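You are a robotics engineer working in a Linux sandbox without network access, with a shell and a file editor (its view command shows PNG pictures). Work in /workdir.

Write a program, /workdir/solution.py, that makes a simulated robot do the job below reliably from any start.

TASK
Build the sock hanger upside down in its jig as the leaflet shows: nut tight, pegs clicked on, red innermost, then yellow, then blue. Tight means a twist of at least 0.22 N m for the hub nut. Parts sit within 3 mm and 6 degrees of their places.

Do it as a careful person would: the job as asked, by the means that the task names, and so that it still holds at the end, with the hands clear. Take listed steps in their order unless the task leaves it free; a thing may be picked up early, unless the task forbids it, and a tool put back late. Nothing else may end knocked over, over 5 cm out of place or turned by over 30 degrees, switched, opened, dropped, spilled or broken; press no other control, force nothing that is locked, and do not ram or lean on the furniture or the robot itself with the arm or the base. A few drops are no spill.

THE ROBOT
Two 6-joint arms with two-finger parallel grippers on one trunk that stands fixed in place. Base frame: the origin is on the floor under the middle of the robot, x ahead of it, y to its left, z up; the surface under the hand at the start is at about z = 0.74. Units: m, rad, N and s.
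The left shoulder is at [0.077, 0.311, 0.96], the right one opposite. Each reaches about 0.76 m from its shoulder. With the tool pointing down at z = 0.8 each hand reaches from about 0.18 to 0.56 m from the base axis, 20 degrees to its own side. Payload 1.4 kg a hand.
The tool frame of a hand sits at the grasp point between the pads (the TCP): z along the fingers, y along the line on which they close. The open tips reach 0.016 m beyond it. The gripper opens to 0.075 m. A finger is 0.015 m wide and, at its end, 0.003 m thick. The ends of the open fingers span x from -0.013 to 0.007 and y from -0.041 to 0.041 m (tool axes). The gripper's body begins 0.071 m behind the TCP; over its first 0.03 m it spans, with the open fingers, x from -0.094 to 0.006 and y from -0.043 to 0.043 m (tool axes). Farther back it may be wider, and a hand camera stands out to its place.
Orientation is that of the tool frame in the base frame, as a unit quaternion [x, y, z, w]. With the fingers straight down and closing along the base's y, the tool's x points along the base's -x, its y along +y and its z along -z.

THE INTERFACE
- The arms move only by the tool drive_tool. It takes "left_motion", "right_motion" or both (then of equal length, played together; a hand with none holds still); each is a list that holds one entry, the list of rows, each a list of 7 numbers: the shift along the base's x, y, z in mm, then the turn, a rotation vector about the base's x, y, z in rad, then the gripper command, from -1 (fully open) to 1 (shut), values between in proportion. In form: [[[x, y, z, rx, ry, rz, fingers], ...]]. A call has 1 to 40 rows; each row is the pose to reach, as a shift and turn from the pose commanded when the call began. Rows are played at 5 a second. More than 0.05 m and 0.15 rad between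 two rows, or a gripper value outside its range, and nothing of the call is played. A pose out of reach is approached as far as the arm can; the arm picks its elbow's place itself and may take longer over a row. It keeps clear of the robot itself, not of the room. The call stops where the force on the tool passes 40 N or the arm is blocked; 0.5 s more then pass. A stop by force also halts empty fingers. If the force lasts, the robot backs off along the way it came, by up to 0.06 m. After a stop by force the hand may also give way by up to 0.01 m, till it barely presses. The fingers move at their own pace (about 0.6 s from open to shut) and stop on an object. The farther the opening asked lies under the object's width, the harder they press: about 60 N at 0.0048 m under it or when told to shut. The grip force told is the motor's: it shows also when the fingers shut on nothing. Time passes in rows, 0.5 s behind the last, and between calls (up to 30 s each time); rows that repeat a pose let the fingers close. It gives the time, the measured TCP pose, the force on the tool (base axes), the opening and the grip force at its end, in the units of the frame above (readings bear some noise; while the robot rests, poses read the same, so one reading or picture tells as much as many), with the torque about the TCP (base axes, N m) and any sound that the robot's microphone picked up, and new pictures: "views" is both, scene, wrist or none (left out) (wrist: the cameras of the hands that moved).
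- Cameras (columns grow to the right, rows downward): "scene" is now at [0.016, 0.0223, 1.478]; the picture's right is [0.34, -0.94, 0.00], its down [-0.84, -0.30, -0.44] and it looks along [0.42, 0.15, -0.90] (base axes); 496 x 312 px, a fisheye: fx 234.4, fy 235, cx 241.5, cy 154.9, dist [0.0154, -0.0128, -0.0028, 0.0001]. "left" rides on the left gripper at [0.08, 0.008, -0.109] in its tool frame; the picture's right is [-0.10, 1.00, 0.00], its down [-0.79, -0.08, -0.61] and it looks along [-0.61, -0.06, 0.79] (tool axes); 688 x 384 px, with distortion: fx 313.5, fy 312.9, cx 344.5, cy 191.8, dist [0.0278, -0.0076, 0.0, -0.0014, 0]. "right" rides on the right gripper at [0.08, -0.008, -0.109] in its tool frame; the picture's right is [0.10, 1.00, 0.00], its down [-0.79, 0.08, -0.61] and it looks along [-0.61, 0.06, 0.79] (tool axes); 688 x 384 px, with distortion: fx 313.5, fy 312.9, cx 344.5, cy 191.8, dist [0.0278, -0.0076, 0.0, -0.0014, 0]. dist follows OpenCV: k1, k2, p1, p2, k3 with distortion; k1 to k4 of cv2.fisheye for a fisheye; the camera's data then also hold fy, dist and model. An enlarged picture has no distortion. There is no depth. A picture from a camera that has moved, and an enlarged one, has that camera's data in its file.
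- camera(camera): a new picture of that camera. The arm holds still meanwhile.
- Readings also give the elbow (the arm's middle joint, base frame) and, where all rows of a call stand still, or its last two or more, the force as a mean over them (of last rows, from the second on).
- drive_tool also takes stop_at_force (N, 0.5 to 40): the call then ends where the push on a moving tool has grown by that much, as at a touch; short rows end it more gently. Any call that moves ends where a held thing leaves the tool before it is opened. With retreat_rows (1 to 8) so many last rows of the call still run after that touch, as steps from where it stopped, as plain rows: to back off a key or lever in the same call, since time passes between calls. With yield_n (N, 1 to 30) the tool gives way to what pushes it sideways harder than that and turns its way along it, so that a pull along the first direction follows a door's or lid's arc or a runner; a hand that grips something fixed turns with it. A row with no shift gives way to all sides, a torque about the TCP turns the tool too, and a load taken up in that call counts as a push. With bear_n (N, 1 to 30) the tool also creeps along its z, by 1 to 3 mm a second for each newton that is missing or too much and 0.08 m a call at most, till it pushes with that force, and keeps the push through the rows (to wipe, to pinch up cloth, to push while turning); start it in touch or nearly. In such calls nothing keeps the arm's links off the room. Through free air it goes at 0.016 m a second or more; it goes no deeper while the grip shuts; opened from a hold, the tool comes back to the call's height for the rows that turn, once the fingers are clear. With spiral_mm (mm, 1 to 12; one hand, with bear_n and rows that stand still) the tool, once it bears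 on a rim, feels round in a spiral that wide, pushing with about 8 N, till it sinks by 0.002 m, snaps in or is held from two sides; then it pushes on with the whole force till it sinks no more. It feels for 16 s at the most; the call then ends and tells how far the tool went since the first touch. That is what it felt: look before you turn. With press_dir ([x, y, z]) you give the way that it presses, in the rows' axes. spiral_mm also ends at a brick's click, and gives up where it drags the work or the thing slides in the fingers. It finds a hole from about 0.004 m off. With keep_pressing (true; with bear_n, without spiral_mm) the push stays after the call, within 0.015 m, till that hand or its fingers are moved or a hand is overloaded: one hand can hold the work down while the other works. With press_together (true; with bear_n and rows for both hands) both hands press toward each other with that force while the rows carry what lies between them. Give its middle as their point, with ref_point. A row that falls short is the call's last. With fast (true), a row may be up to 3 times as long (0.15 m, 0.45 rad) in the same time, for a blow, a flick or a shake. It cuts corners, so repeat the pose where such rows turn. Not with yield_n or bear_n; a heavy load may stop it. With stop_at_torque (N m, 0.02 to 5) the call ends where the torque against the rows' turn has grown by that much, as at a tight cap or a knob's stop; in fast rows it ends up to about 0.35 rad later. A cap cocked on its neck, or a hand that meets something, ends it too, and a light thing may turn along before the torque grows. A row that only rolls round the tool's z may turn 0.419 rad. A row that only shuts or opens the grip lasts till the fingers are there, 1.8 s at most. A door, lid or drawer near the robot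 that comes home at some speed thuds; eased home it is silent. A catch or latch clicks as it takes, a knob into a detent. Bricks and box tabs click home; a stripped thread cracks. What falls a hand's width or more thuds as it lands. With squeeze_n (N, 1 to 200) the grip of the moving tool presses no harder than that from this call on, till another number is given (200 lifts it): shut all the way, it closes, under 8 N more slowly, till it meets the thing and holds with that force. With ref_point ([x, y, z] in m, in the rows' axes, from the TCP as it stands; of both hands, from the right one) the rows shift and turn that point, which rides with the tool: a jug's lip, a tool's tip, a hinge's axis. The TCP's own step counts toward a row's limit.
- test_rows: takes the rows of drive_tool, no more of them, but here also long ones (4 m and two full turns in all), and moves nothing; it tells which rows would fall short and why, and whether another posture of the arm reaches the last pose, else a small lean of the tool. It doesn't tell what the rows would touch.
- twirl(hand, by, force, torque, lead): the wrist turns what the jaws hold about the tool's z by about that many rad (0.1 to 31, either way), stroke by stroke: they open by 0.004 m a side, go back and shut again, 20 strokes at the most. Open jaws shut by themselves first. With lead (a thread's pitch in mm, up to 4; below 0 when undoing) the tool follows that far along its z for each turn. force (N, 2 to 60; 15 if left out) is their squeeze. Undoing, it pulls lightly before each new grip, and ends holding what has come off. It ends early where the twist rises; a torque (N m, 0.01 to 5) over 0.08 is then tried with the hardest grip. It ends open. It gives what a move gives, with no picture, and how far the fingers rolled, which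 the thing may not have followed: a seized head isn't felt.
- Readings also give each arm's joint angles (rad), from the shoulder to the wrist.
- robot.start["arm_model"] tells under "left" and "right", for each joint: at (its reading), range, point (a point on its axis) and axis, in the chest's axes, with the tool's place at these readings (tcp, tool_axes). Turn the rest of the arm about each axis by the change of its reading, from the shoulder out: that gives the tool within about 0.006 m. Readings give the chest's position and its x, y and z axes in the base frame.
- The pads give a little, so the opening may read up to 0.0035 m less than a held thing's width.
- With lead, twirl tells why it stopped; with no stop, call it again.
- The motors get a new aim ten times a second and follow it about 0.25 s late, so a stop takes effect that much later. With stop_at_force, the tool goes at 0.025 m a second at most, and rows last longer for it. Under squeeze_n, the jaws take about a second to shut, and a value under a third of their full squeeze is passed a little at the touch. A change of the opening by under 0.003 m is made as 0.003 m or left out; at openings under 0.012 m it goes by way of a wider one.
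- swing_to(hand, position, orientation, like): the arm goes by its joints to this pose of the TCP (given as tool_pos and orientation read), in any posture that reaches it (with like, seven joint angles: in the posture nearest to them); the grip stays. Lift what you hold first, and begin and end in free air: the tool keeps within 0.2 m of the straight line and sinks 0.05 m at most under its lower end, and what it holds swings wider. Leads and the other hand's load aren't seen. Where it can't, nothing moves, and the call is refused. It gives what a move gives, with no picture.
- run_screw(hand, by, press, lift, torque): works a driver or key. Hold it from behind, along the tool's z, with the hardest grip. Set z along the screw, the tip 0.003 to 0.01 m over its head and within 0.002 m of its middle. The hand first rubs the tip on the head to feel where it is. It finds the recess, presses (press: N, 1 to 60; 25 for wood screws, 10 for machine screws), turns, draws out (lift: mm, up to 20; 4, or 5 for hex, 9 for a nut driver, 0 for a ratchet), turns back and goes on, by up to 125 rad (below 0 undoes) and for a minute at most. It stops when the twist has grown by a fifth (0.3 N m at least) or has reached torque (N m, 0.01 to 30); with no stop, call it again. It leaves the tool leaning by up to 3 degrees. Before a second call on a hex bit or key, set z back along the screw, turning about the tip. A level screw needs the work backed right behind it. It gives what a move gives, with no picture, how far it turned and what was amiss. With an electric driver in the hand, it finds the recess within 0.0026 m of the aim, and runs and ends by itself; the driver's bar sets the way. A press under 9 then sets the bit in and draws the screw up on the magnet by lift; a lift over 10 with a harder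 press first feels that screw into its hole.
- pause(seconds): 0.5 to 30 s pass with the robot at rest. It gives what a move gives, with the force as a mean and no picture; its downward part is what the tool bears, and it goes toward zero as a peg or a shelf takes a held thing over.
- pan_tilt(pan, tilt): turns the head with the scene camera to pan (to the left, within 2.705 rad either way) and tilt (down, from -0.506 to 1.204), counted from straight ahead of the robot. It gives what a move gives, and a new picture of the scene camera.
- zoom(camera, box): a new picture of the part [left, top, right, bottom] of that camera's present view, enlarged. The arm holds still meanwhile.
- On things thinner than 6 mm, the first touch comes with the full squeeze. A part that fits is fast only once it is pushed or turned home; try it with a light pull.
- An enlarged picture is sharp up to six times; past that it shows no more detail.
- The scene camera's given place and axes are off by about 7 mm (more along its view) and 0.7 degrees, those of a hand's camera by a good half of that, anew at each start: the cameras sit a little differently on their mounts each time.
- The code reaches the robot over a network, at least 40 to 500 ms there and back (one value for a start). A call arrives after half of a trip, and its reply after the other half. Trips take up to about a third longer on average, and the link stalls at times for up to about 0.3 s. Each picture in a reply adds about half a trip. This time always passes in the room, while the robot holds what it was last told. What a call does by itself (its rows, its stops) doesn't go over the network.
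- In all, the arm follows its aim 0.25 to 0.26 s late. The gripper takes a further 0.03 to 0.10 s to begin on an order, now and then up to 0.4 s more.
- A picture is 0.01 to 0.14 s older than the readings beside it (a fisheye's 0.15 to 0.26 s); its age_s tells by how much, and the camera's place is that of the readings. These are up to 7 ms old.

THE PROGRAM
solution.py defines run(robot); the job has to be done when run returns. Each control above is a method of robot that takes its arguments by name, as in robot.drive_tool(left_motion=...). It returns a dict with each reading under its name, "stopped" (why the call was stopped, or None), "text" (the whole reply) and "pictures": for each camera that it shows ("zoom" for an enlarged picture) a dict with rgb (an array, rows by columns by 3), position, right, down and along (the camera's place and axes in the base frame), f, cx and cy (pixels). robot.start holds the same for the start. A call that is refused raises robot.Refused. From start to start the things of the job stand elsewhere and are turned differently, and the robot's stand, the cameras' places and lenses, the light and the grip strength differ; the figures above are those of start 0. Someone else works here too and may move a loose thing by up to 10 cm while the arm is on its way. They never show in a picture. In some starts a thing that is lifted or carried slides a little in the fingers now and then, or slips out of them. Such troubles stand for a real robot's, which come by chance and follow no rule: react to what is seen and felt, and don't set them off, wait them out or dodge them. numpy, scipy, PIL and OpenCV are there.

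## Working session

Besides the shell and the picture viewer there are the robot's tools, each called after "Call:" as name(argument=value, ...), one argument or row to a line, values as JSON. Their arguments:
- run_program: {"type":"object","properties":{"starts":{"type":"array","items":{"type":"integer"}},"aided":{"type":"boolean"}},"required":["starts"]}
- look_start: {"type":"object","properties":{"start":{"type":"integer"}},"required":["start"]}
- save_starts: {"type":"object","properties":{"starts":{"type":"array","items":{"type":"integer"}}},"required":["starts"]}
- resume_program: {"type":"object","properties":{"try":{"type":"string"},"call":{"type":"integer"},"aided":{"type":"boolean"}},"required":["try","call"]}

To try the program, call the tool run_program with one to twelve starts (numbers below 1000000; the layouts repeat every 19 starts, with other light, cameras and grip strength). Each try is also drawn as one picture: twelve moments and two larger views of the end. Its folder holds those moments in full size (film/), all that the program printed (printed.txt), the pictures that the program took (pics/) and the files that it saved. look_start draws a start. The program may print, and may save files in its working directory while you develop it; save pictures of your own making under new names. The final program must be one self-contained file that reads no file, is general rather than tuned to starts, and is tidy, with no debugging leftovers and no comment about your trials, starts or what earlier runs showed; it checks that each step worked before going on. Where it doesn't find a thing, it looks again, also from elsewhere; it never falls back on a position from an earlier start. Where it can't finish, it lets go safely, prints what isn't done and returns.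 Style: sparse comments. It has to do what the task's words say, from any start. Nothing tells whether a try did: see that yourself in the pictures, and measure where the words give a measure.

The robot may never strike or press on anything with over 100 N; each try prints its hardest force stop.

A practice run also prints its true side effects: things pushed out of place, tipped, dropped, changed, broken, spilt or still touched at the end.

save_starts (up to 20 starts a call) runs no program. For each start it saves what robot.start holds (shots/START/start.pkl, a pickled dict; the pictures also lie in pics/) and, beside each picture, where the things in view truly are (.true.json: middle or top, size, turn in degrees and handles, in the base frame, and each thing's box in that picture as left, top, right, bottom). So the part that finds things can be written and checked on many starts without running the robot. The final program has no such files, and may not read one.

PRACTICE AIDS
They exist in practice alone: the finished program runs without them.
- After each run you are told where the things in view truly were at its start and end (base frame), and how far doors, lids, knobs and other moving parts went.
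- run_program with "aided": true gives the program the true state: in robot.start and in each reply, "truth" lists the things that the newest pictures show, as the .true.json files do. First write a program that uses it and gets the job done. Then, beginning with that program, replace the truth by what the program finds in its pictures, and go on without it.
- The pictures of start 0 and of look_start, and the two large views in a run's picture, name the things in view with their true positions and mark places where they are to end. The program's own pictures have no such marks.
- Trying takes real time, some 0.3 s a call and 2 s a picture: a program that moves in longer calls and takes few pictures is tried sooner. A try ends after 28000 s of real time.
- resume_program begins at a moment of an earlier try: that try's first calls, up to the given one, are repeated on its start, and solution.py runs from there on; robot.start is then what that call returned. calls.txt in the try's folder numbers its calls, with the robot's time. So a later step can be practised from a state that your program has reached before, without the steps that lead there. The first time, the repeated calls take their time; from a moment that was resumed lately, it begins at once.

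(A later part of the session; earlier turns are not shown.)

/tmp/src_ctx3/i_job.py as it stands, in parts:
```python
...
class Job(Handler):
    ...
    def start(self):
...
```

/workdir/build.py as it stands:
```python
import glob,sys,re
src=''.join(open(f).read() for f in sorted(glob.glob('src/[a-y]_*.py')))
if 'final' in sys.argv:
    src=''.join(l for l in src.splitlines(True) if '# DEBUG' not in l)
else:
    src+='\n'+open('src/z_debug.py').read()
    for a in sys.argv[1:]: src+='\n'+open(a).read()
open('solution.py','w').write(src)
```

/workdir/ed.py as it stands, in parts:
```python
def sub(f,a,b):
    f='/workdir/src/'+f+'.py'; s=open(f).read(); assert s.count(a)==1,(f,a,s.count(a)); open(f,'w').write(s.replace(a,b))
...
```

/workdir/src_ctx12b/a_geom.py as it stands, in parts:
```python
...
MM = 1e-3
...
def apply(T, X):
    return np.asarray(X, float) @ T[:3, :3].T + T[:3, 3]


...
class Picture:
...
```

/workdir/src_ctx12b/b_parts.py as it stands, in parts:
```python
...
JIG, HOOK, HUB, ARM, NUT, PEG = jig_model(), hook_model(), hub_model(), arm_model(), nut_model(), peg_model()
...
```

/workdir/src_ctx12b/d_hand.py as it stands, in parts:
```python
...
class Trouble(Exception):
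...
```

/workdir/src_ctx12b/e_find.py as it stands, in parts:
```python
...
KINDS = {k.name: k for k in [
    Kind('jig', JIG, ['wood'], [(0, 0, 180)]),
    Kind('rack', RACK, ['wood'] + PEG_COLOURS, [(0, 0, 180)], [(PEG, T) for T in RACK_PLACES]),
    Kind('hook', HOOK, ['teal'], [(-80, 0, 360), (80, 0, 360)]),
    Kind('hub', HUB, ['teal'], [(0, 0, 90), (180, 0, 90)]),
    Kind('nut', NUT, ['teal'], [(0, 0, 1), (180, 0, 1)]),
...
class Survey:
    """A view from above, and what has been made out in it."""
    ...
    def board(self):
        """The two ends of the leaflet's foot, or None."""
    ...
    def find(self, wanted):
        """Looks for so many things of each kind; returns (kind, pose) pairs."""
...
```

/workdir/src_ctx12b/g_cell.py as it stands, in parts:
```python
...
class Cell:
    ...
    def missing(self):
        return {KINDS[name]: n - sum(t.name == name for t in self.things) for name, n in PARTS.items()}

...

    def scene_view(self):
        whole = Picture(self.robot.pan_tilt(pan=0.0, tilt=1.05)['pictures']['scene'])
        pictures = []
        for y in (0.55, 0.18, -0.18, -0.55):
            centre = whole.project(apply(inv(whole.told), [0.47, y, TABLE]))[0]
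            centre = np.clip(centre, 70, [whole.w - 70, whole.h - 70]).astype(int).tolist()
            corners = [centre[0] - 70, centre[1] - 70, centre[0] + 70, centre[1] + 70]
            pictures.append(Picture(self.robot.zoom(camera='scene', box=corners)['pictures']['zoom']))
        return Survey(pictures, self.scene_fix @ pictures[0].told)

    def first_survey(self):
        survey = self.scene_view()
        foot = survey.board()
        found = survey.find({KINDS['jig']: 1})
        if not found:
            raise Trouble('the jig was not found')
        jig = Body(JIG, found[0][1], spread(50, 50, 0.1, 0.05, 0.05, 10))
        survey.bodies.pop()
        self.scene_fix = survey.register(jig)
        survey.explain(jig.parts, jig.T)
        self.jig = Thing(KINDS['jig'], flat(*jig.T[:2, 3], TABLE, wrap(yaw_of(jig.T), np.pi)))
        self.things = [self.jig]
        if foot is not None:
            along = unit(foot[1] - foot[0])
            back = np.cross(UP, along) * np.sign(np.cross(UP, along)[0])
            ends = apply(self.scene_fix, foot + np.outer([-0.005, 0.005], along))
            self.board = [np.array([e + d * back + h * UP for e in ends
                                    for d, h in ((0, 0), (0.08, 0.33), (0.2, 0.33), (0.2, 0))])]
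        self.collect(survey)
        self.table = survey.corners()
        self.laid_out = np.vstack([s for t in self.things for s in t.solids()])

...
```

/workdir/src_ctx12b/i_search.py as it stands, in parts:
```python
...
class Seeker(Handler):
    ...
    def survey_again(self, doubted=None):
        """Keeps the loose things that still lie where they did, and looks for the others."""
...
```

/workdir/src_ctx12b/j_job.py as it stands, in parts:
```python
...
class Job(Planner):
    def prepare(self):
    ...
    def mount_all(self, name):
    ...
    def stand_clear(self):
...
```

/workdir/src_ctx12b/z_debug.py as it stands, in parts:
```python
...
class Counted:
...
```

```bash
cd /workdir && grep -hv "# DEBUG" src/e_find.py | sed -n 40,290p; cat t/s78d.py | head -40
```

```text
    Kind('rack', RACK, ['wood'] + PEG_COLOURS, [(0, 0, 180)], [(PEG, T) for T in RACK_PLACES]),
    Kind('hook', HOOK, ['teal'], [(-80, 0, 360), (80, 0, 360)]),
    Kind('hub', HUB, ['teal'], [(0, 0, 90), (180, 0, 90)]),
    Kind('nut', NUT, ['teal'], [(0, 0, 1), (180, 0, 1)]),
    Kind('arm', ARM, ['white'], [(0, 0, 360), (90, 0, 360), (-90, 0, 360)]),
    *[Kind(c + ' peg', PEG, [c], [(0, 0, 180), (90, 0, 360), (0, 97, 360)]) for c in PEG_COLOURS]]}
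PARTS = {'hook': 1, 'hub': 1, 'arm': 4, 'nut': 1, 'red peg': 4, 'yellow peg': 4, 'blue peg': 4}


def from_above(pictures, camera, size=1.25 * MM):
    """One picture, as if looking straight down, out of several that were taken from one spot."""
    x0, x1, y0, y1 = REGION
    rows, columns = np.mgrid[:int((x1 - x0) / size), :int((y1 - y0) / size)]
    ground = np.c_[x1 - rows.ravel() * size, y1 - columns.ravel() * size, np.full(rows.size, TABLE)]
    X = apply(inv(camera), ground)
    rgb, depth = np.zeros((*rows.shape, 3), np.uint8), np.zeros(rows.shape)
    for p in pictures:
        uv = p.project(X).reshape(*rows.shape, 2)
        ahead = (X[:, 2] > 0.6 * np.linalg.norm(X, axis=1) - 0.2).reshape(rows.shape)
        inside = np.minimum(uv, [p.w - 1, p.h - 1] - uv).min(2) * ahead
        better = inside > depth
        rgb[better], depth[better] = p.sample(p.rgb, uv)[better], inside[better]
    x, y, z = camera[:3, 3]
    view = Picture(dict(rgb=rgb, position=(x, y, z), right=(0, -1, 0), down=(-1, 0, 0), along=(0, 0, -1),
                        f=(z - TABLE) / size, cx=(y1 - y) / size, cy=(x1 - x) / size))
    view.covered = depth > 0
    view.middle, view.core = ((np.abs(ground[:, :2] - [0.42, 0]) < [0.2, y]).all(1).reshape(rows.shape) for y in (0.62, 0.45))
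    return view


def paint_map(picture, middle):
    """The paint of each pixel, as masks by name, judged against the colour of the table's middle."""
    tone = np.log(picture.soft + 8)
    tone = tone - np.median(tone[middle & (picture.rgb.max(2) > 50)], axis=0)
    hue = tone[..., :2] - tone[..., 1:]
    nearest = np.argmin([((hue - p) ** 2).sum(2) for p in PAINTS.values()], axis=0)
    masks = {name: nearest == k for k, name in enumerate(PAINTS)}
    grey, neutral = tone.mean(2), np.abs(hue - 0.06).max(2) < 0.15
    behind = cv2.medianBlur(np.clip(160 + 80 * grey, 0, 255).astype(np.uint8), 61) / 80 - 2
    masks['pale'] = neutral & (grey > 0.35)
    masks['white'] = neutral & (grey > np.minimum(behind, 0.25) + 0.27)
    masks['table'] &= ~masks['pale'] & (np.abs(hue).max(2) < 0.1) & (grey > -0.55)
    return masks


def shadow(picture, camera, parts, T, corner=(0, 0), shape=None, scale=1.0):
    """The pixels that the parts cover, in the picture or in a window of it."""
    mask = np.zeros(shape or (picture.h, picture.w), np.uint8)
    for model, offset in parts:
        X = apply(inv(camera) @ T @ offset, model.corners)
        uv, k = np.clip((picture.project(X) - corner) * 8 * scale, -1e5, 1e5).astype(np.int32), 0
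        for solid in model.solids:
            if X[k:k + len(solid), 2].min() > 0.01:
                cv2.fillConvexPoly(mask, cv2.convexHull(uv[k:k + len(solid)]), 1, shift=3)
            k += len(solid)
    return mask


def grown(mask, pixels):
    return cv2.dilate(mask.astype(np.uint8), cv2.getStructuringElement(cv2.MORPH_ELLIPSE, (2 * pixels + 1,) * 2))


def square(side):
    return np.ones((side, side), np.uint8)


def largest(mask):
    count, labels = cv2.connectedComponents(mask)
    return (labels == 1 + np.bincount(labels.ravel(), minlength=count + 1)[1:].argmax()).astype(np.uint8)


def filled(mask):
    return cv2.fillConvexPoly(np.zeros_like(mask), cv2.convexHull(cv2.findNonZero(mask)), 1) if mask.any() else mask


def hole_darkness(picture, camera, T):
    """How much darker an arm is at its hole than on either side of it."""
    at = [picture.project(apply(inv(camera) @ T, circle(1.2, 12, ARM_HOLE + x, 0, 6) * MM)) for x in (0, -7, 7)]
    hole, *sides = (picture.sample(picture.tone, uv[None]).mean() for uv in at)
    return min(sides) - hole


class Survey:
    """A view from above, and what has been made out in it."""

    def __init__(self, pictures, camera):
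        self.view = view = from_above(pictures, camera)
        self.camera = view.told
        self.masks = paint_map(view, view.middle)
        labels = cv2.connectedComponents(cv2.morphologyEx(self.masks['table'].astype(np.uint8), cv2.MORPH_OPEN, square(5)))[1]
        self.bare = np.isin(labels, 1 + np.flatnonzero(np.bincount(labels[view.core])[1:] > 2000)).astype(np.uint8)
        self.top = filled(self.bare | self.masks['table'] & view.middle)
        self.taken = ~view.covered
        self.bodies = []
        self.explain([(LEDGE, ALONE)], ALONE)

    def register(self, jig):
        """Corrects the camera by the jig, a body; returns the correction."""
        before = self.camera
        self.camera = fit([self.view], before, spread(7, 7, 9, 0.7, 0.7, 0.7), [jig] + self.bodies)[0]
        return self.camera @ inv(before)

    def explain(self, parts, T):
        self.taken |= grown(shadow(self.view, self.camera, parts, T), 2) > 0
        self.bodies.append(Body(parts, T, weight=0))

    def ground(self, uv, height=0.0):
        rays = self.view.rays(uv) @ self.camera[:3, :3].T
        return self.camera[:3, 3] + rays * (TABLE + height - self.camera[2, 3]) / rays[:, 2:]

    def corners(self):
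        """The corners of the table, whose sides show best at mid depth."""
        points = self.ground(np.argwhere(self.bare.T)[::7])
        middle = np.abs(points[:, 0] - 0.47) < 0.2
        frame = min((turn(z=a) for a in np.arange(-0.4, 0.4, 0.005)), key=lambda T: np.ptp(points[middle] @ T[:3, 1]))
        x, y, _ = apply(inv(frame), points).T
        sides = y[middle].min(), y[middle].max()
        x = x[(y > sides[0] + 0.03) & (y < sides[1] - 0.03)]
        return apply(frame, np.array(list(product((x.min(), x.max()), sides, [TABLE]))))

    def board(self):
        """The two ends of the leaflet's foot, or None."""
        pale = (self.masks['pale'] & ~self.taken).astype(np.uint8)
        sheet = largest(cv2.morphologyEx(pale, cv2.MORPH_CLOSE, square(7)) & self.top)
        if sheet.sum() < 4000:
            return None
        sheet = largest(cv2.morphologyEx(filled(sheet) & ~self.bare, cv2.MORPH_OPEN, square(29)))
        if sheet.sum() < 4000:
            return None
        self.taken |= (grown(filled(sheet), 3) > 0) & ~self.paint(KINDS['rack'])
        corners = self.ground(np.argwhere(sheet)[:, ::-1])
        return np.array([corners[np.argmin(corners[:, 0] - side * 0.5 * corners[:, 1])] for side in (1, -1)])

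    def paint(self, kind):
        return np.any([self.masks[p] for p in kind.paints], axis=0)

    def seeds(self, kind, radius):
        """Pixels around which enough of the kind's paint is left unexplained."""
        free = (self.paint(kind) & ~self.taken & (grown(self.top, 25) > 0)).astype(np.uint8)
        area = self.outline(kind, flat(0.45, 0, TABLE, 0) @ kind.rests[0][0])[1].sum()
        _, labels, stats, centres = cv2.connectedComponentsWithStats(cv2.morphologyEx(free, cv2.MORPH_CLOSE, square(5)))
        found = []
        for k in 1 + np.argsort(-stats[1:, cv2.CC_STAT_AREA])[:8]:
            if stats[k, cv2.CC_STAT_AREA] > 0.25 * area:
                found.append(centres[k])
                pixels = np.argwhere(labels == k)[:, ::-1].astype(np.float32)
                if np.linalg.norm(pixels - centres[k], axis=1).max() > 1.35 * radius + 5 and len(pixels) > 1.2 * area:
                    parts, rounds = min(6, 2 + int(len(pixels) / area)), (cv2.TERM_CRITERIA_MAX_ITER, 10, 0)
                    found += list(cv2.kmeans(pixels, parts, None, rounds, 1, cv2.KMEANS_PP_CENTERS)[2])
        return [tuple(int(v) for v in seed) for seed in found]

    def outline(self, kind, T, *window):
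        """Masks of what the thing covers and of where its paint must show: of an arm, only the top is bright."""
        whole = shadow(self.view, self.camera, kind.parts, T, *window)
        if kind.model is not ARM:
            return whole, whole
        return whole, whole & shadow(self.view, self.camera, kind.parts, shift(z=0.012) @ T, *window)

    def guesses(self, kind, seed, radius, rest, period):
        """Poses near the seed whose outline is filled with the kind's paint, best first."""
        value = np.where(self.paint(kind), 1, -1).astype(np.float32)
        value[self.taken] = 0
        k = 2 if radius > 55 else 1
        half, span = (int(1.25 * radius) + 35) // k, (radius // 2 + 10) // k
        value = cv2.getRectSubPix(cv2.blur(value, (2 * k - 1,) * 2), (2 * k * (half + span) + 1,) * 2, seed)[::k, ::k]
        spot, found = self.ground([seed], 0.015)[0], []
        for yaw in np.arange(0, period - 1e-6, min(6 * DEG, 0.006 / kind.model.radius)):
            T = flat(spot[0], spot[1], TABLE, yaw) @ rest
            whole, inside = self.outline(kind, T, np.array(seed) - k * half, (2 * half + 1,) * 2, 1 / k)
            around = grown(whole, 1 + 4 // k) - grown(whole, 1)
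            template = (inside / inside.sum() - around / around.sum()).astype(np.float32) / 2
            _, score, _, at = cv2.minMaxLoc(cv2.matchTemplate(value, template, cv2.TM_CCORR))
            step = np.diff(self.ground([seed, seed + k * (np.array(at) - span)], 0.015), axis=0)[0]
            found.append((score, pose(step) @ T))
        return sorted(found, key=lambda g: -g[0])

    def rate(self, kind, T):
        """Fits the kind near T; returns how well paint and edges agree, and the pose."""
        rest = inv(flat(*T[:2, 3], TABLE, 0)) @ T
        body = Body([(m, rest @ offset) for m, offset in kind.parts], T @ inv(rest), ON_TABLE)
        reaches = (12, 9, 6, 4, 3, 3) if kind.model is JIG else (7, 5, 4, 3, 3)
        fit([self.view], self.camera, EXACT, [body] + self.bodies, reaches)
        T = body.T @ rest
        whole, inside = self.outline(kind, T)
        around, paint = (grown(whole, 5) - grown(whole, 2) > 0) & ~self.taken, self.paint(kind)
        core = cv2.erode(inside, square(3)) > 0
        shown = core & ~self.taken
        if shown.sum() <= 0.35 * core.sum() or self.top[shown].mean() < 0.7 or T[0, 3] > REACH:
            return 0, T
        rim = (grown(whole, 1) - whole).sum() / 6
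        edges = 0.65 + 0.5 * np.tanh((body.match - 0.35) * body.seen / rim)
        score = (paint[shown].mean() - paint[around].sum() / max(1, around.sum())) * edges
        if kind.model is ARM and lean_of(T) < 0.3:
            score += 0.3 * np.clip(hole_darkness(self.view, self.camera, T), 0, 0.7)
        return score, T

    def confirms(self, kind, T):
        score, seen = self.rate(kind, T)
        moved = np.linalg.norm(apply(T, kind.model.corners) - apply(seen, kind.model.corners), axis=1).mean()
        there = score > 0.55 and moved < 8 * MM
        if there:
            self.explain(kind.parts, seen)
        return there

    def edge_score(self, kind, T):
        body = Body(kind.parts, T)
        edges = edge_points(self.view, self.camera, [body])[0]
        if not len(edges):
            return 0
        _, uv, normal, weight = project_edges(self.view, body.in_camera(self.camera), edges)
        way = np.round(np.arctan2(normal[:, 1], normal[:, 0]) / np.pi * 8).astype(int) % 8
        u, v = np.round(uv).astype(int).T
        maps = self.view.oriented()
        return max(maps[way, v + j, u + i] @ weight for i in (-2, 0, 2) for j in (-2, 0, 2)) / weight.sum()

    def find(self, wanted):
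        """Looks for so many things of each kind; returns (kind, pose) pairs."""
        wanted, options, found = {kind: n for kind, n in wanted.items() if n > 0}, [], []
        for kind in wanted:
            radius = int(kind.model.radius * self.view.f[0] / (self.camera[2, 3] - TABLE))
            for seed in self.seeds(kind, radius):
                for k, (rest, period) in enumerate(kind.rests):
                    guesses = self.guesses(kind, seed, radius, rest, period)[:12]
                    guesses = [(s + self.edge_score(kind, T), T) for s, T in guesses if s > max(0.4, guesses[0][0] - 0.15)]
                    tried = []
                    for _, T in sorted(guesses, key=lambda g: -g[0]):
                        if len(tried) < 2 and all(np.linalg.norm(rotvec(inv(T) @ U)) > 15 * DEG for U in tried):
                            tried.append(T)
                    if tried and kind.model is ARM:
                        tried[1:] = [tried[0] @ inv(rest) @ turn(z=np.pi) @ rest]
                        slid = [T @ shift(x=x * MM) for T in tried for x in range(-70, 71, 2)]
                        tried += [max(slid, key=partial(hole_darkness, self.view, self.camera))] * (k == 0)
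                    for T in tried:
                        score, T = self.rate(kind, T)
                        options.append((score - 0.04 * (k > 0), T, kind))
        for score, T, kind in sorted(options, key=lambda o: -o[0]):
            inside = shadow(self.view, self.camera, kind.parts, T) > 0
            if wanted[kind] and score > 0.5 and self.taken[inside].mean() < 0.6:
                wanted[kind] -= 1
                found.append((kind, T))
                self.explain(kind.parts, T)
        return found

    def peg_colour(self, T):
        """The paint of the peg that stands at T, or None."""
        top = apply(inv(self.camera) @ T, box(-3, 3, -3, 3, 55, 68) * MM)
        u, v = np.round(self.view.project(top)).astype(int).T
        votes = [self.masks[c][v, u].mean() for c in PEG_COLOURS]
        return PEG_COLOURS[np.argmax(votes)] if max(votes) > 0.5 else None
def tell(robot,j,tag):
    robot.camera(camera='scene')
    print(tag,'|'.join(f"{t['name'][-3:]} {np.round(np.array(t['centre'])*1000)} y{t['yaw']:.0f} t{t['tilt']}" for t in robot.truth if t['name'].split()[-1] in('arm','hook','hub','nut')))
def run(robot):
    robot=Counted(robot,240); D='/workdir/runs/036_start78/'
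    j=restore(robot,D+'state_218.pkl')
    hand=[h for h in j.hands if h.side=='right'][0]; j.active=hand
    hand.read(robot.start); hand.grip=1.0; hand.held=None
    hand.rest_here(); hand.relax(); hand.set_grip(.05,squeeze_n=200); j.back_off(hand,.04*UP)
    nut=j.named('nut',False)[0]; nut.T=j.on_stem(TOP_LEVEL+7*MM,0)
    rebed=j.rebed
    def r(arm): rebed(arm); tell(robot,j,'rebed')
    j.rebed=r
    j.mount('nut',j.places('nut'))
    del j.rebed
    j.stand_clear(); last_look(j)
```

```bash
cd /workdir && cat > /tmp/e.py <<'EOF'
from ed import *
sub('g_cell',"""    def scene_view(self):
        whole = Picture(self.robot.pan_tilt(pan=0.0, tilt=1.05)""","""    def scene_view(self, pan=0.0):
        whole = Picture(self.robot.pan_tilt(pan=pan, tilt=1.05)""")
sub('g_cell',"""        survey = self.scene_view()
        foot = survey.board()
        found = survey.find({KINDS['jig']: 1})
        if not found:
            raise Trouble('the jig was not found')
""","""        for pan in (0.0, 0.3, -0.3):
            survey = self.scene_view(pan)
            foot = survey.board()
            found = survey.find({KINDS['jig']: 1})
            if found:
                break
        else:
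            raise Trouble('the jig was not found')
""")
EOF
python3 - < /tmp/e.py; cat src/z_debug.py | cut -c1-200 | sed -n 1,88p
```

```text
import pickle,json,time,os
np.set_printoptions(precision=2, suppress=True, linewidth=200)
def mmdeg(v): return np.round(np.array(v)/np.repeat([MM,DEG],3),2)
CAP=[7800]; DROPS={}; SHOWN=[0]; ROBOT=[None]; T_REAL=time.time()
def overlay(picture,camera,bodies):
    im=picture.rgb[:,:,::-1].copy()
    ws=[b.weight for b in bodies]
    for b in bodies: b.weight=1
    for b,e,w in zip(bodies,edge_points(picture,camera,bodies),ws):
        b.weight=w
        if not len(e): continue
        M=b.in_camera(camera); d=e[:,3:6]*e[:,6:]*.25
        for p,q in zip(picture.project(apply(M,e[:,:3]-d)),picture.project(apply(M,e[:,:3]+d))):
            cv2.line(im,tuple((p*16).astype(int)),tuple((q*16).astype(int)),(0,255,0) if b.cov is not None else (255,0,255) if w else (200,200,0),1,cv2.LINE_AA,4)
    return im
def _ids():
    ids={id(m):k for k,m in dict(JIG=JIG,HOOK=HOOK,HUB=HUB,ARM=ARM,NUT=NUT,PEG=PEG,RACK=RACK,PALM=PALM).items()}
    ids.update({id(m):f'F{k}' for k,m in FINGERS.items()})
    ids.update({id(k):'K'+n for n,k in KINDS.items()})
    return ids
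def dump(o,path):
    ids=_ids()
    class P(pickle.Pickler):
        def persistent_id(s,o):
            if isinstance(o,type) and globals().get(o.__name__) is o and o.__module__==Job.__module__: return 'C'+o.__name__
            if isinstance(o,Counted): return 'ROBOT0'
            if isinstance(o,Picture): return 'P%d'%getattr(o,'index',-1)
            if isinstance(o,dict) and 'pictures' in o: return 'D%f'%o.get('clock',0)
            return ids.get(id(o))
    with open(path,'wb') as f: P(f).dump(o)
def undump(path,robot=None,pic=lambda k:k):
    class U(pickle.Unpickler):
        def persistent_load(s,k):
            if k=='ROBOT0': return robot
            if k in globals(): return globals()[k]
            return KINDS[k[1:]] if k[0]=='K' else FINGERS[int(k[1:])] if k[0]=='F' else pic(int(k[1:])) if k[0]=='P' else {'clock':float(k[1:])} if k[0]=='D' else globals()[k[1:]]
    return U(open(path,'rb')).load()
def show(picture,camera,bodies,name):
    SHOWN[0]+=1
    os.makedirs('d',exist_ok=True)
    dump((picture,camera,bodies),f'd/{SHOWN[0]:03d}.pkl')
def log(*a):
    with open('log.txt','a') as f: print(f'[{ROBOT[0].calls if ROBOT[0] else 0}/{SHOWN[0]}]',*a,file=f)
def trace(hand,steps,options):
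    with open('trace.txt','a') as f: print(json.dumps(dict(call=ROBOT[0].calls,side=hand.side,aims=np.round(steps[-4:],4).tolist(),n=len(steps),q0=hand.before.round(4).tolist(),q=hand.q.round(4).tolis
def truth(thing=None,near=None):
    L=[t for t in ROBOT[0].truth if thing is None or thing.name.split()[-1] in t['name'].split()[-1]]
    if not L: return ''
    c=apply(thing.T,thing.model.centre) if near is None else near
    t=min(L,key=lambda t:np.linalg.norm(t['centre']-c)); return f"TRUE {t['centre']} yaw {t['yaw']} tilt {t['tilt']} mine {np.round(c*1000,1)}"
def save(job,name):
    dump(job,f'state_{name}.pkl'); log('SAVED',name,'call',job.robot.calls,'sim',job.robot.clock,'real',round(time.time()-T_REAL),'cpu',round(time.process_time()))
def restore(robot,path):
    job=undump(path,robot); job.robot=robot
    for h in job.hands: h.robot=robot
    return job
class Counted:
    def __init__(s,r,calls=0): s.r=r; s.calls=calls; s.start=r.start; s.Refused=r.Refused; s.truth=[]; s.clock=0; s.pics=0; ROBOT[0]=s
    def __getattr__(s,k):
        f=getattr(s.r,k)
        def g(**a):
            if time.time()-T_REAL>CAP[0]: CAP[0]+=400; raise Hopeless('debug time cap')
            x=f(**a); s.calls+=1; s.clock=x.get('clock',s.clock)
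            if x.get('truth'): s.truth=x['truth']['things'] if isinstance(x['truth'],dict) else x['truth']
            for p in x.get('pictures',{}).values(): p['index']=s.pics; s.pics+=1; open('npics','w').write(str(s.pics))
            t=[l for l in x.get('text','').split('\n') if l and not l.startswith(('clock','left_','right_','chest','head','left joints','right joints'))]
            if t and k not in ('camera','zoom','pan_tilt'): log('    TEXT',k,t)
            return x
        return g
def show_survey(survey,things):
    im=overlay(survey.view,survey.camera,[Body(t.model,t.T) for t in things])
    cv2.imwrite(f'survey_{ROBOT[0].calls}.jpg',im)
def last_look(job):
    job.robot.pan_tilt(pan=0.0,tilt=1.05)
    p=Picture(job.robot.camera(camera='scene')['pictures']['scene']); u,v=p.project(apply(inv(p.told),job.jig.T[:3,3]+.11*UP))[0].astype(int).tolist()
    cv2.imwrite('end.jpg',job.robot.zoom(camera='scene',box=[u-65,v-60,u+65,v+60])['pictures']['zoom']['rgb'][:,:,::-1])
    save(job,'end')
def keep_views(kind,views,spot):
    dump((kind,[(v.pictures,v.camera,v.hiders,v.evidence.astype(np.float16),v.ray,v.marks) for v in views],spot),f'views_{ROBOT[0].calls}.pkl')
def mishap(job,hand):
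    thing=hand.held; plan=DROPS.get(thing.name)
    if not plan or getattr(thing,'seen_by_test',0) or (thing.model is PEG and lean_of(thing.T)>.1) or (thing.model is PEG and thing.T[2,3]<TABLE+.008): return
    if not plan.pop(0): return
    rng=np.random.default_rng(job.robot.calls)
    job.back_off(hand,np.r_[rng.normal(0,.004,2),rng.uniform(0,.045)])
    log('TESTDROP',thing.name,hand.tool()[:3,3]/MM)
    hand.held=None; hand.set_grip(min(FULL_OPEN,thing.grasp.width+.008)); job.back_off(hand,.04*UP)
    raise Lost('test drop')
```

```bash
cd /workdir && cat > t/pan.py <<'EOF'
def run(robot):
    robot=Counted(robot)
    j=Job(robot)
    fails=[1+int(robot.start['left_tool_pos'][0]*1e4)%2]
    print('forced misses',fails)
    find=Survey.find
    def f(s,w):
        if KINDS['jig'] in w and fails[0]:
            fails[0]-=1; return []
        return find(s,w)
    Survey.find=f
    j.prepare()
    def tell(): print([(t.name,*np.round(apply(t.T,t.model.centre)[:2]/MM).astype(int).tolist()) for t in j.things if t.model is not PEG], {k.name:v for k,v in j.missing().items() if v})
    tell()
    j.survey_again(); tell()
    j.mount_all('hook')
    j.stand_clear()
EOF
python3 build.py t/pan.py
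```

```text
(no output)
```

Call:
run_program(
  starts=[102,104,106,111],
  aided=true,
)

```text
start 102: the program ran to its end; ended at 189 s after 83 calls; force stops 0; side effects: none; picture: runs/045_start102/film.png
truly, at the start (base frame, m): hanger hook middle [0.274, 0.083, 0.751], turned 33.0 degrees; hanger hub middle [0.26, -0.266, 0.747], turned -18.0 degrees; hanger arm middle [0.352, 0.279, 0.75], turned 166.0 degrees; hanger arm middle [0.487, -0.6, 0.75], turned -130.0 degrees; hanger arm middle [0.329, 0.352, 0.75], turned -165.0 degrees; hanger arm middle [0.506, -0.457, 0.75], turned -28.0 degrees; hub nut middle [0.284, -0.497, 0.75], turned 13.0 degrees; hanger peg middle [0.444, 0.175, 0.791], turned 13.0 degrees; hanger peg middle [0.5, -0.325, 0.791], turned -22.0 degrees; hanger peg middle [0.464, 0.089, 0.791], turned 13.0 degrees; hanger peg middle [0.442, -0.349, 0.791], turned -22.0 degrees; hanger peg middle [0.41, 0.122, 0.791], turned 13.0 degrees; hanger peg middle [0.483, -0.366, 0.791], turned -22.0 degrees; hanger peg middle [0.42, 0.079, 0.791], turned 13.0 degrees; hanger peg middle [0.458, -0.308, 0.791], turned -22.0 degrees; hanger peg middle [0.4, 0.165, 0.791], turned 13.0 degrees
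truly, at the end (base frame, m): hanger hook middle [0.403, -0.088, 0.803], turned 139.0 degrees; hanger hub middle [0.26, -0.266, 0.747], turned -18.0 degrees; hanger arm middle [0.352, 0.279, 0.75], turned 166.0 degrees; hanger arm middle [0.487, -0.6, 0.75], turned -130.0 degrees; hanger arm middle [0.329, 0.352, 0.75], turned -165.0 degrees; hanger arm middle [0.506, -0.457, 0.75], turned -28.0 degrees; hub nut middle [0.284, -0.497, 0.75], turned 13.0 degrees; hanger peg middle [0.5, -0.325, 0.791], turned -22.0 degrees; hanger peg middle [0.475, -0.267, 0.791], turned -22.0 degrees; hanger peg middle [0.442, -0.349, 0.791], turned -22.0 degrees; hanger peg middle [0.483, -0.366, 0.791], turned -22.0 degrees; hanger peg middle [0.517, -0.284, 0.791], turned -22.0 degrees; hanger peg middle [0.458, -0.308, 0.791], turned -22.0 degrees; hanger peg middle [0.4, 0.165, 0.791], turned 13.0 degrees
forced misses [2]
[('jig', 410, -91), ('rack', 483, -320), ('rack', 441, 124), ('arm', 489, -605), ('arm', 509, -461), ('arm', 362, 276), ('arm', 340, 349), ('hub', 264, -268), ('nut', 287, -499), ('hook', 281, 82)] {}
[('jig', 410, -91), ('rack', 483, -320), ('rack', 441, 124), ('arm', 489, -605), ('arm', 509, -461), ('arm', 362, 276), ('arm', 340, 349), ('hub', 264, -268), ('nut', 287, -499), ('hook', 281, 82)] {}

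start 104: the program ran to its end; ended at 138 s after 73 calls; force stops 0; side effects: none; picture: runs/045_start104/film.png
truly, at the start (base frame, m): hanger hook middle [0.327, 0.173, 0.751], turned -30.0 degrees; hanger hub middle [0.305, -0.076, 0.747], turned 145.0 degrees; hanger arm middle [0.299, 0.4, 0.75], turned -85.0 degrees; hanger arm middle [0.37, -0.533, 0.75], turned 103.0 degrees; hanger arm middle [0.373, 0.484, 0.75], turned -95.0 degrees; hanger arm middle [0.332, -0.286, 0.75], turned 86.0 degrees; hub nut middle [0.656, -0.26, 0.75], turned -18.0 degrees; hanger peg middle [0.504, 0.325, 0.791], turned -13.0 degrees; hanger peg middle [0.488, -0.162, 0.791], turned 12.0 degrees; hanger peg middle [0.435, -0.128, 0.791], turned 12.0 degrees; hanger peg middle [0.484, 0.239, 0.791], turned -13.0 degrees; hanger peg middle [0.453, -0.214, 0.791], turned 12.0 degrees; hanger peg middle [0.45, 0.292, 0.791], turned -13.0 degrees; hanger peg middle [0.497, -0.205, 0.791], turned 12.0 degrees; hanger peg middle [0.44, 0.249, 0.791], turned -13.0 degrees; hanger peg middle [0.479, -0.119, 0.791], turned 12.0 degrees
truly, at the end (base frame, m): hanger hook middle [0.474, 0.01, 0.803], turned -46.0 degrees; hanger hub middle [0.305, -0.076, 0.747], turned 145.0 degrees; hanger arm middle [0.299, 0.4, 0.75], turned -85.0 degrees; hanger arm middle [0.37, -0.533, 0.75], turned 103.0 degrees; hanger arm middle [0.373, 0.484, 0.75], turned -95.0 degrees; hanger arm middle [0.332, -0.286, 0.75], turned 86.0 degrees; hub nut middle [0.656, -0.26, 0.75], turned -18.0 degrees; hanger peg middle [0.504, 0.325, 0.791], turned -13.0 degrees; hanger peg middle [0.488, -0.162, 0.791], turned 12.0 degrees; hanger peg middle [0.435, -0.128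, 0.791], turned 12.0 degrees; hanger peg middle [0.484, 0.239, 0.791], turned -13.0 degrees; hanger peg middle [0.453, -0.214, 0.791], turned 12.0 degrees; hanger peg middle [0.45, 0.292, 0.791], turned -13.0 degrees; hanger peg middle [0.497, -0.205, 0.791], turned 12.0 degrees; hanger peg middle [0.44, 0.249, 0.791], turned -13.0 degrees; hanger peg middle [0.479, -0.119, 0.791], turned 12.0 degrees
forced misses [1]
[('jig', 466, 4), ('rack', 465, 282), ('rack', 456, -171), ('arm', 323, -290), ('arm', 368, 480), ('arm', 294, 396), ('hub', 296, -80), ('arm', 359, -539), ('nut', 646, -267), ('hook', 320, 170)] {}
[('jig', 466, 4), ('rack', 465, 282), ('rack', 456, -171), ('arm', 323, -290), ('arm', 368, 480), ('arm', 294, 396), ('hub', 296, -80), ('arm', 359, -539), ('nut', 646, -267), ('hook', 320, 170)] {}

start 106: the program ran to its end; ended at 160 s after 79 calls; force stops 0; side effects: none; picture: runs/045_start106/film.png
truly, at the start (base frame, m): hanger hook middle [0.272, 0.231, 0.751], turned -15.0 degrees; hanger hub middle [0.268, -0.206, 0.747], turned 33.0 degrees; hanger arm middle [0.381, 0.5, 0.75], turned -154.0 degrees; hanger arm middle [0.499, -0.308, 0.75], turned 71.0 degrees; hanger arm middle [0.472, 0.264, 0.75], turned 163.0 degrees; hanger arm middle [0.558, -0.466, 0.75], turned 71.0 degrees; hub nut middle [0.277, 0.006, 0.75], turned 48.0 degrees; hanger peg middle [0.466, 0.152, 0.791], turned -43.0 degrees; hanger peg middle [0.398, -0.31, 0.791], turned -20.0 degrees; hanger peg middle [0.37, -0.254, 0.791], turned -20.0 degrees; hanger peg middle [0.406, 0.088, 0.791], turned -43.0 degrees; hanger peg middle [0.341, -0.337, 0.791], turned -20.0 degrees; hanger peg middle [0.403, 0.151, 0.791], turned -43.0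 degrees; hanger peg middle [0.383, -0.352, 0.791], turned -20.0 degrees; hanger peg middle [0.373, 0.118, 0.791], turned -43.0 degrees; hanger peg middle [0.413, -0.269, 0.791], turned -20.0 degrees
truly, at the end (base frame, m): hanger hook middle [0.406, -0.021, 0.803], turned 131.0 degrees; hanger hub middle [0.268, -0.206, 0.747], turned 33.0 degrees; hanger arm middle [0.381, 0.5, 0.75], turned -154.0 degrees; hanger arm middle [0.499, -0.308, 0.75], turned 71.0 degrees; hanger arm middle [0.472, 0.264, 0.75], turned 163.0 degrees; hanger arm middle [0.558, -0.466, 0.75], turned 71.0 degrees; hub nut middle [0.277, 0.006, 0.75], turned 48.0 degrees; hanger peg middle [0.466, 0.152, 0.791], turned -43.0 degrees; hanger peg middle [0.398, -0.31, 0.791], turned -20.0 degrees; hanger peg middle [0.37, -0.254, 0.791], turned -20.0 degrees; hanger peg middle [0.406, 0.088, 0.791], turned -43.0 degrees; hanger peg middle [0.341, -0.337, 0.791], turned -20.0 degrees; hanger peg middle [0.403, 0.151, 0.791], turned -43.0 degrees; hanger peg middle [0.383, -0.352, 0.791], turned -20.0 degrees; hanger peg middle [0.373, 0.118, 0.791], turned -43.0 degrees; hanger peg middle [0.413, -0.269, 0.791], turned -20.0 degrees
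forced misses [1]
[('jig', 418, -22), ('rack', 382, -303), ('rack', 433, 134), ('arm', 505, -310), ('arm', 562, -469), ('arm', 489, 262), ('hub', 276, -205), ('arm', 401, 500), ('nut', 289, 6), ('hook', 286, 232)] {}
[('jig', 418, -22), ('rack', 382, -303), ('rack', 433, 134), ('arm', 505, -310), ('arm', 562, -469), ('arm', 489, 262), ('hub', 276, -205), ('arm', 401, 500), ('nut', 289, 6), ('hook', 286, 232)] {}

start 111: the program ran to its end; ended at 164 s after 78 calls; force stops 0; side effects: none; picture: runs/045_start111/film.png
truly, at the start (base frame, m): hanger hook middle [0.262, 0.139, 0.751], turned -41.0 degrees; hanger hub middle [0.253, -0.094, 0.747], turned 6.0 degrees; hanger arm middle [0.519, 0.13, 0.75], turned -69.0 degrees; hanger arm middle [0.236, -0.49, 0.75], turned -119.0 degrees; hanger arm middle [0.416, 0.295, 0.75], turned 138.0 degrees; hanger arm middle [0.382, -0.508, 0.75], turned -140.0 degrees; hub nut middle [0.23, -0.339, 0.75], turned 98.0 degrees; hanger peg middle [0.424, 0.195, 0.791], turned 3.0 degrees; hanger peg middle [0.384, -0.286, 0.791], turned 14.0 degrees; hanger peg middle [0.329, -0.254, 0.791], turned 14.0 degrees; hanger peg middle [0.428, 0.107, 0.791], turned 3.0 degrees; hanger peg middle [0.35, -0.34, 0.791], turned 14.0 degrees; hanger peg middle [0.381, 0.149, 0.791], turned 3.0 degrees; hanger peg middle [0.394, -0.329, 0.791], turned 14.0 degrees; hanger peg middle [0.383, 0.105, 0.791], turned 3.0 degrees; hanger peg middle [0.373, -0.244, 0.791], turned 14.0 degrees
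truly, at the end (base frame, m): hanger hook middle [0.382, -0.09, 0.803], turned 131.0 degrees; hanger hub middle [0.253, -0.094, 0.747], turned 6.0 degrees; hanger arm middle [0.519, 0.13, 0.75], turned -69.0 degrees; hanger arm middle [0.236, -0.49, 0.75], turned -119.0 degrees; hanger arm middle [0.416, 0.295, 0.75], turned 138.0 degrees; hanger arm middle [0.382, -0.508, 0.75], turned -140.0 degrees; hub nut middle [0.23, -0.339, 0.75], turned 98.0 degrees; hanger peg middle [0.424, 0.195, 0.791], turned 3.0 degrees; hanger peg middle [0.384, -0.286, 0.791], turned 14.0 degrees; hanger peg middle [0.329, -0.254, 0.791], turned 14.0 degrees; hanger peg middle [0.428, 0.107, 0.791], turned 3.0 degrees; hanger peg middle [0.35, -0.34, 0.791], turned 14.0 degrees; hanger peg middle [0.381, 0.149, 0.791], turned 3.0 degrees; hanger peg middle [0.394, -0.329, 0.791], turned 14.0 degrees; hanger peg middle [0.383, 0.105, 0.791], turned 3.0 degrees; hanger peg middle [0.373, -0.244, 0.791], turned 14.0 degrees
forced misses [1]
[('jig', 385, -90), ('rack', 408, 150), ('rack', 363, -291), ('arm', 421, 295), ('arm', 236, -489), ('arm', 524, 129), ('arm', 381, -508), ('hub', 256, -94), ('nut', 231, -339), ('hook', 267, 140)] {}
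[('jig', 385, -90), ('rack', 408, 150), ('rack', 363, -291), ('arm', 421, 295), ('arm', 236, -489), ('arm', 524, 129), ('arm', 381, -508), ('hub', 256, -94), ('nut', 231, -339), ('hook', 267, 140)] {}
```

```bash
cd /workdir && python3 build.py final && cp solution.py final_a.py && cp -r src src_ctx12c && python3 -c "import solution" && grep -n "DEBUG\|log(\|open(\|truth\|pickle\|print(" solution.py | grep -v "np.log" ; md5sum solution.py
```

```text
2496:                print(f'While clearing the hands: {trouble}.')
2505:        print('The sock hanger is built.')
2508:        print(f'Stopped because {trouble}. Not fitted: {", ".join(left)}.')
f6c134dede4d7ab697dd7665c6a974eb  solution.py
```

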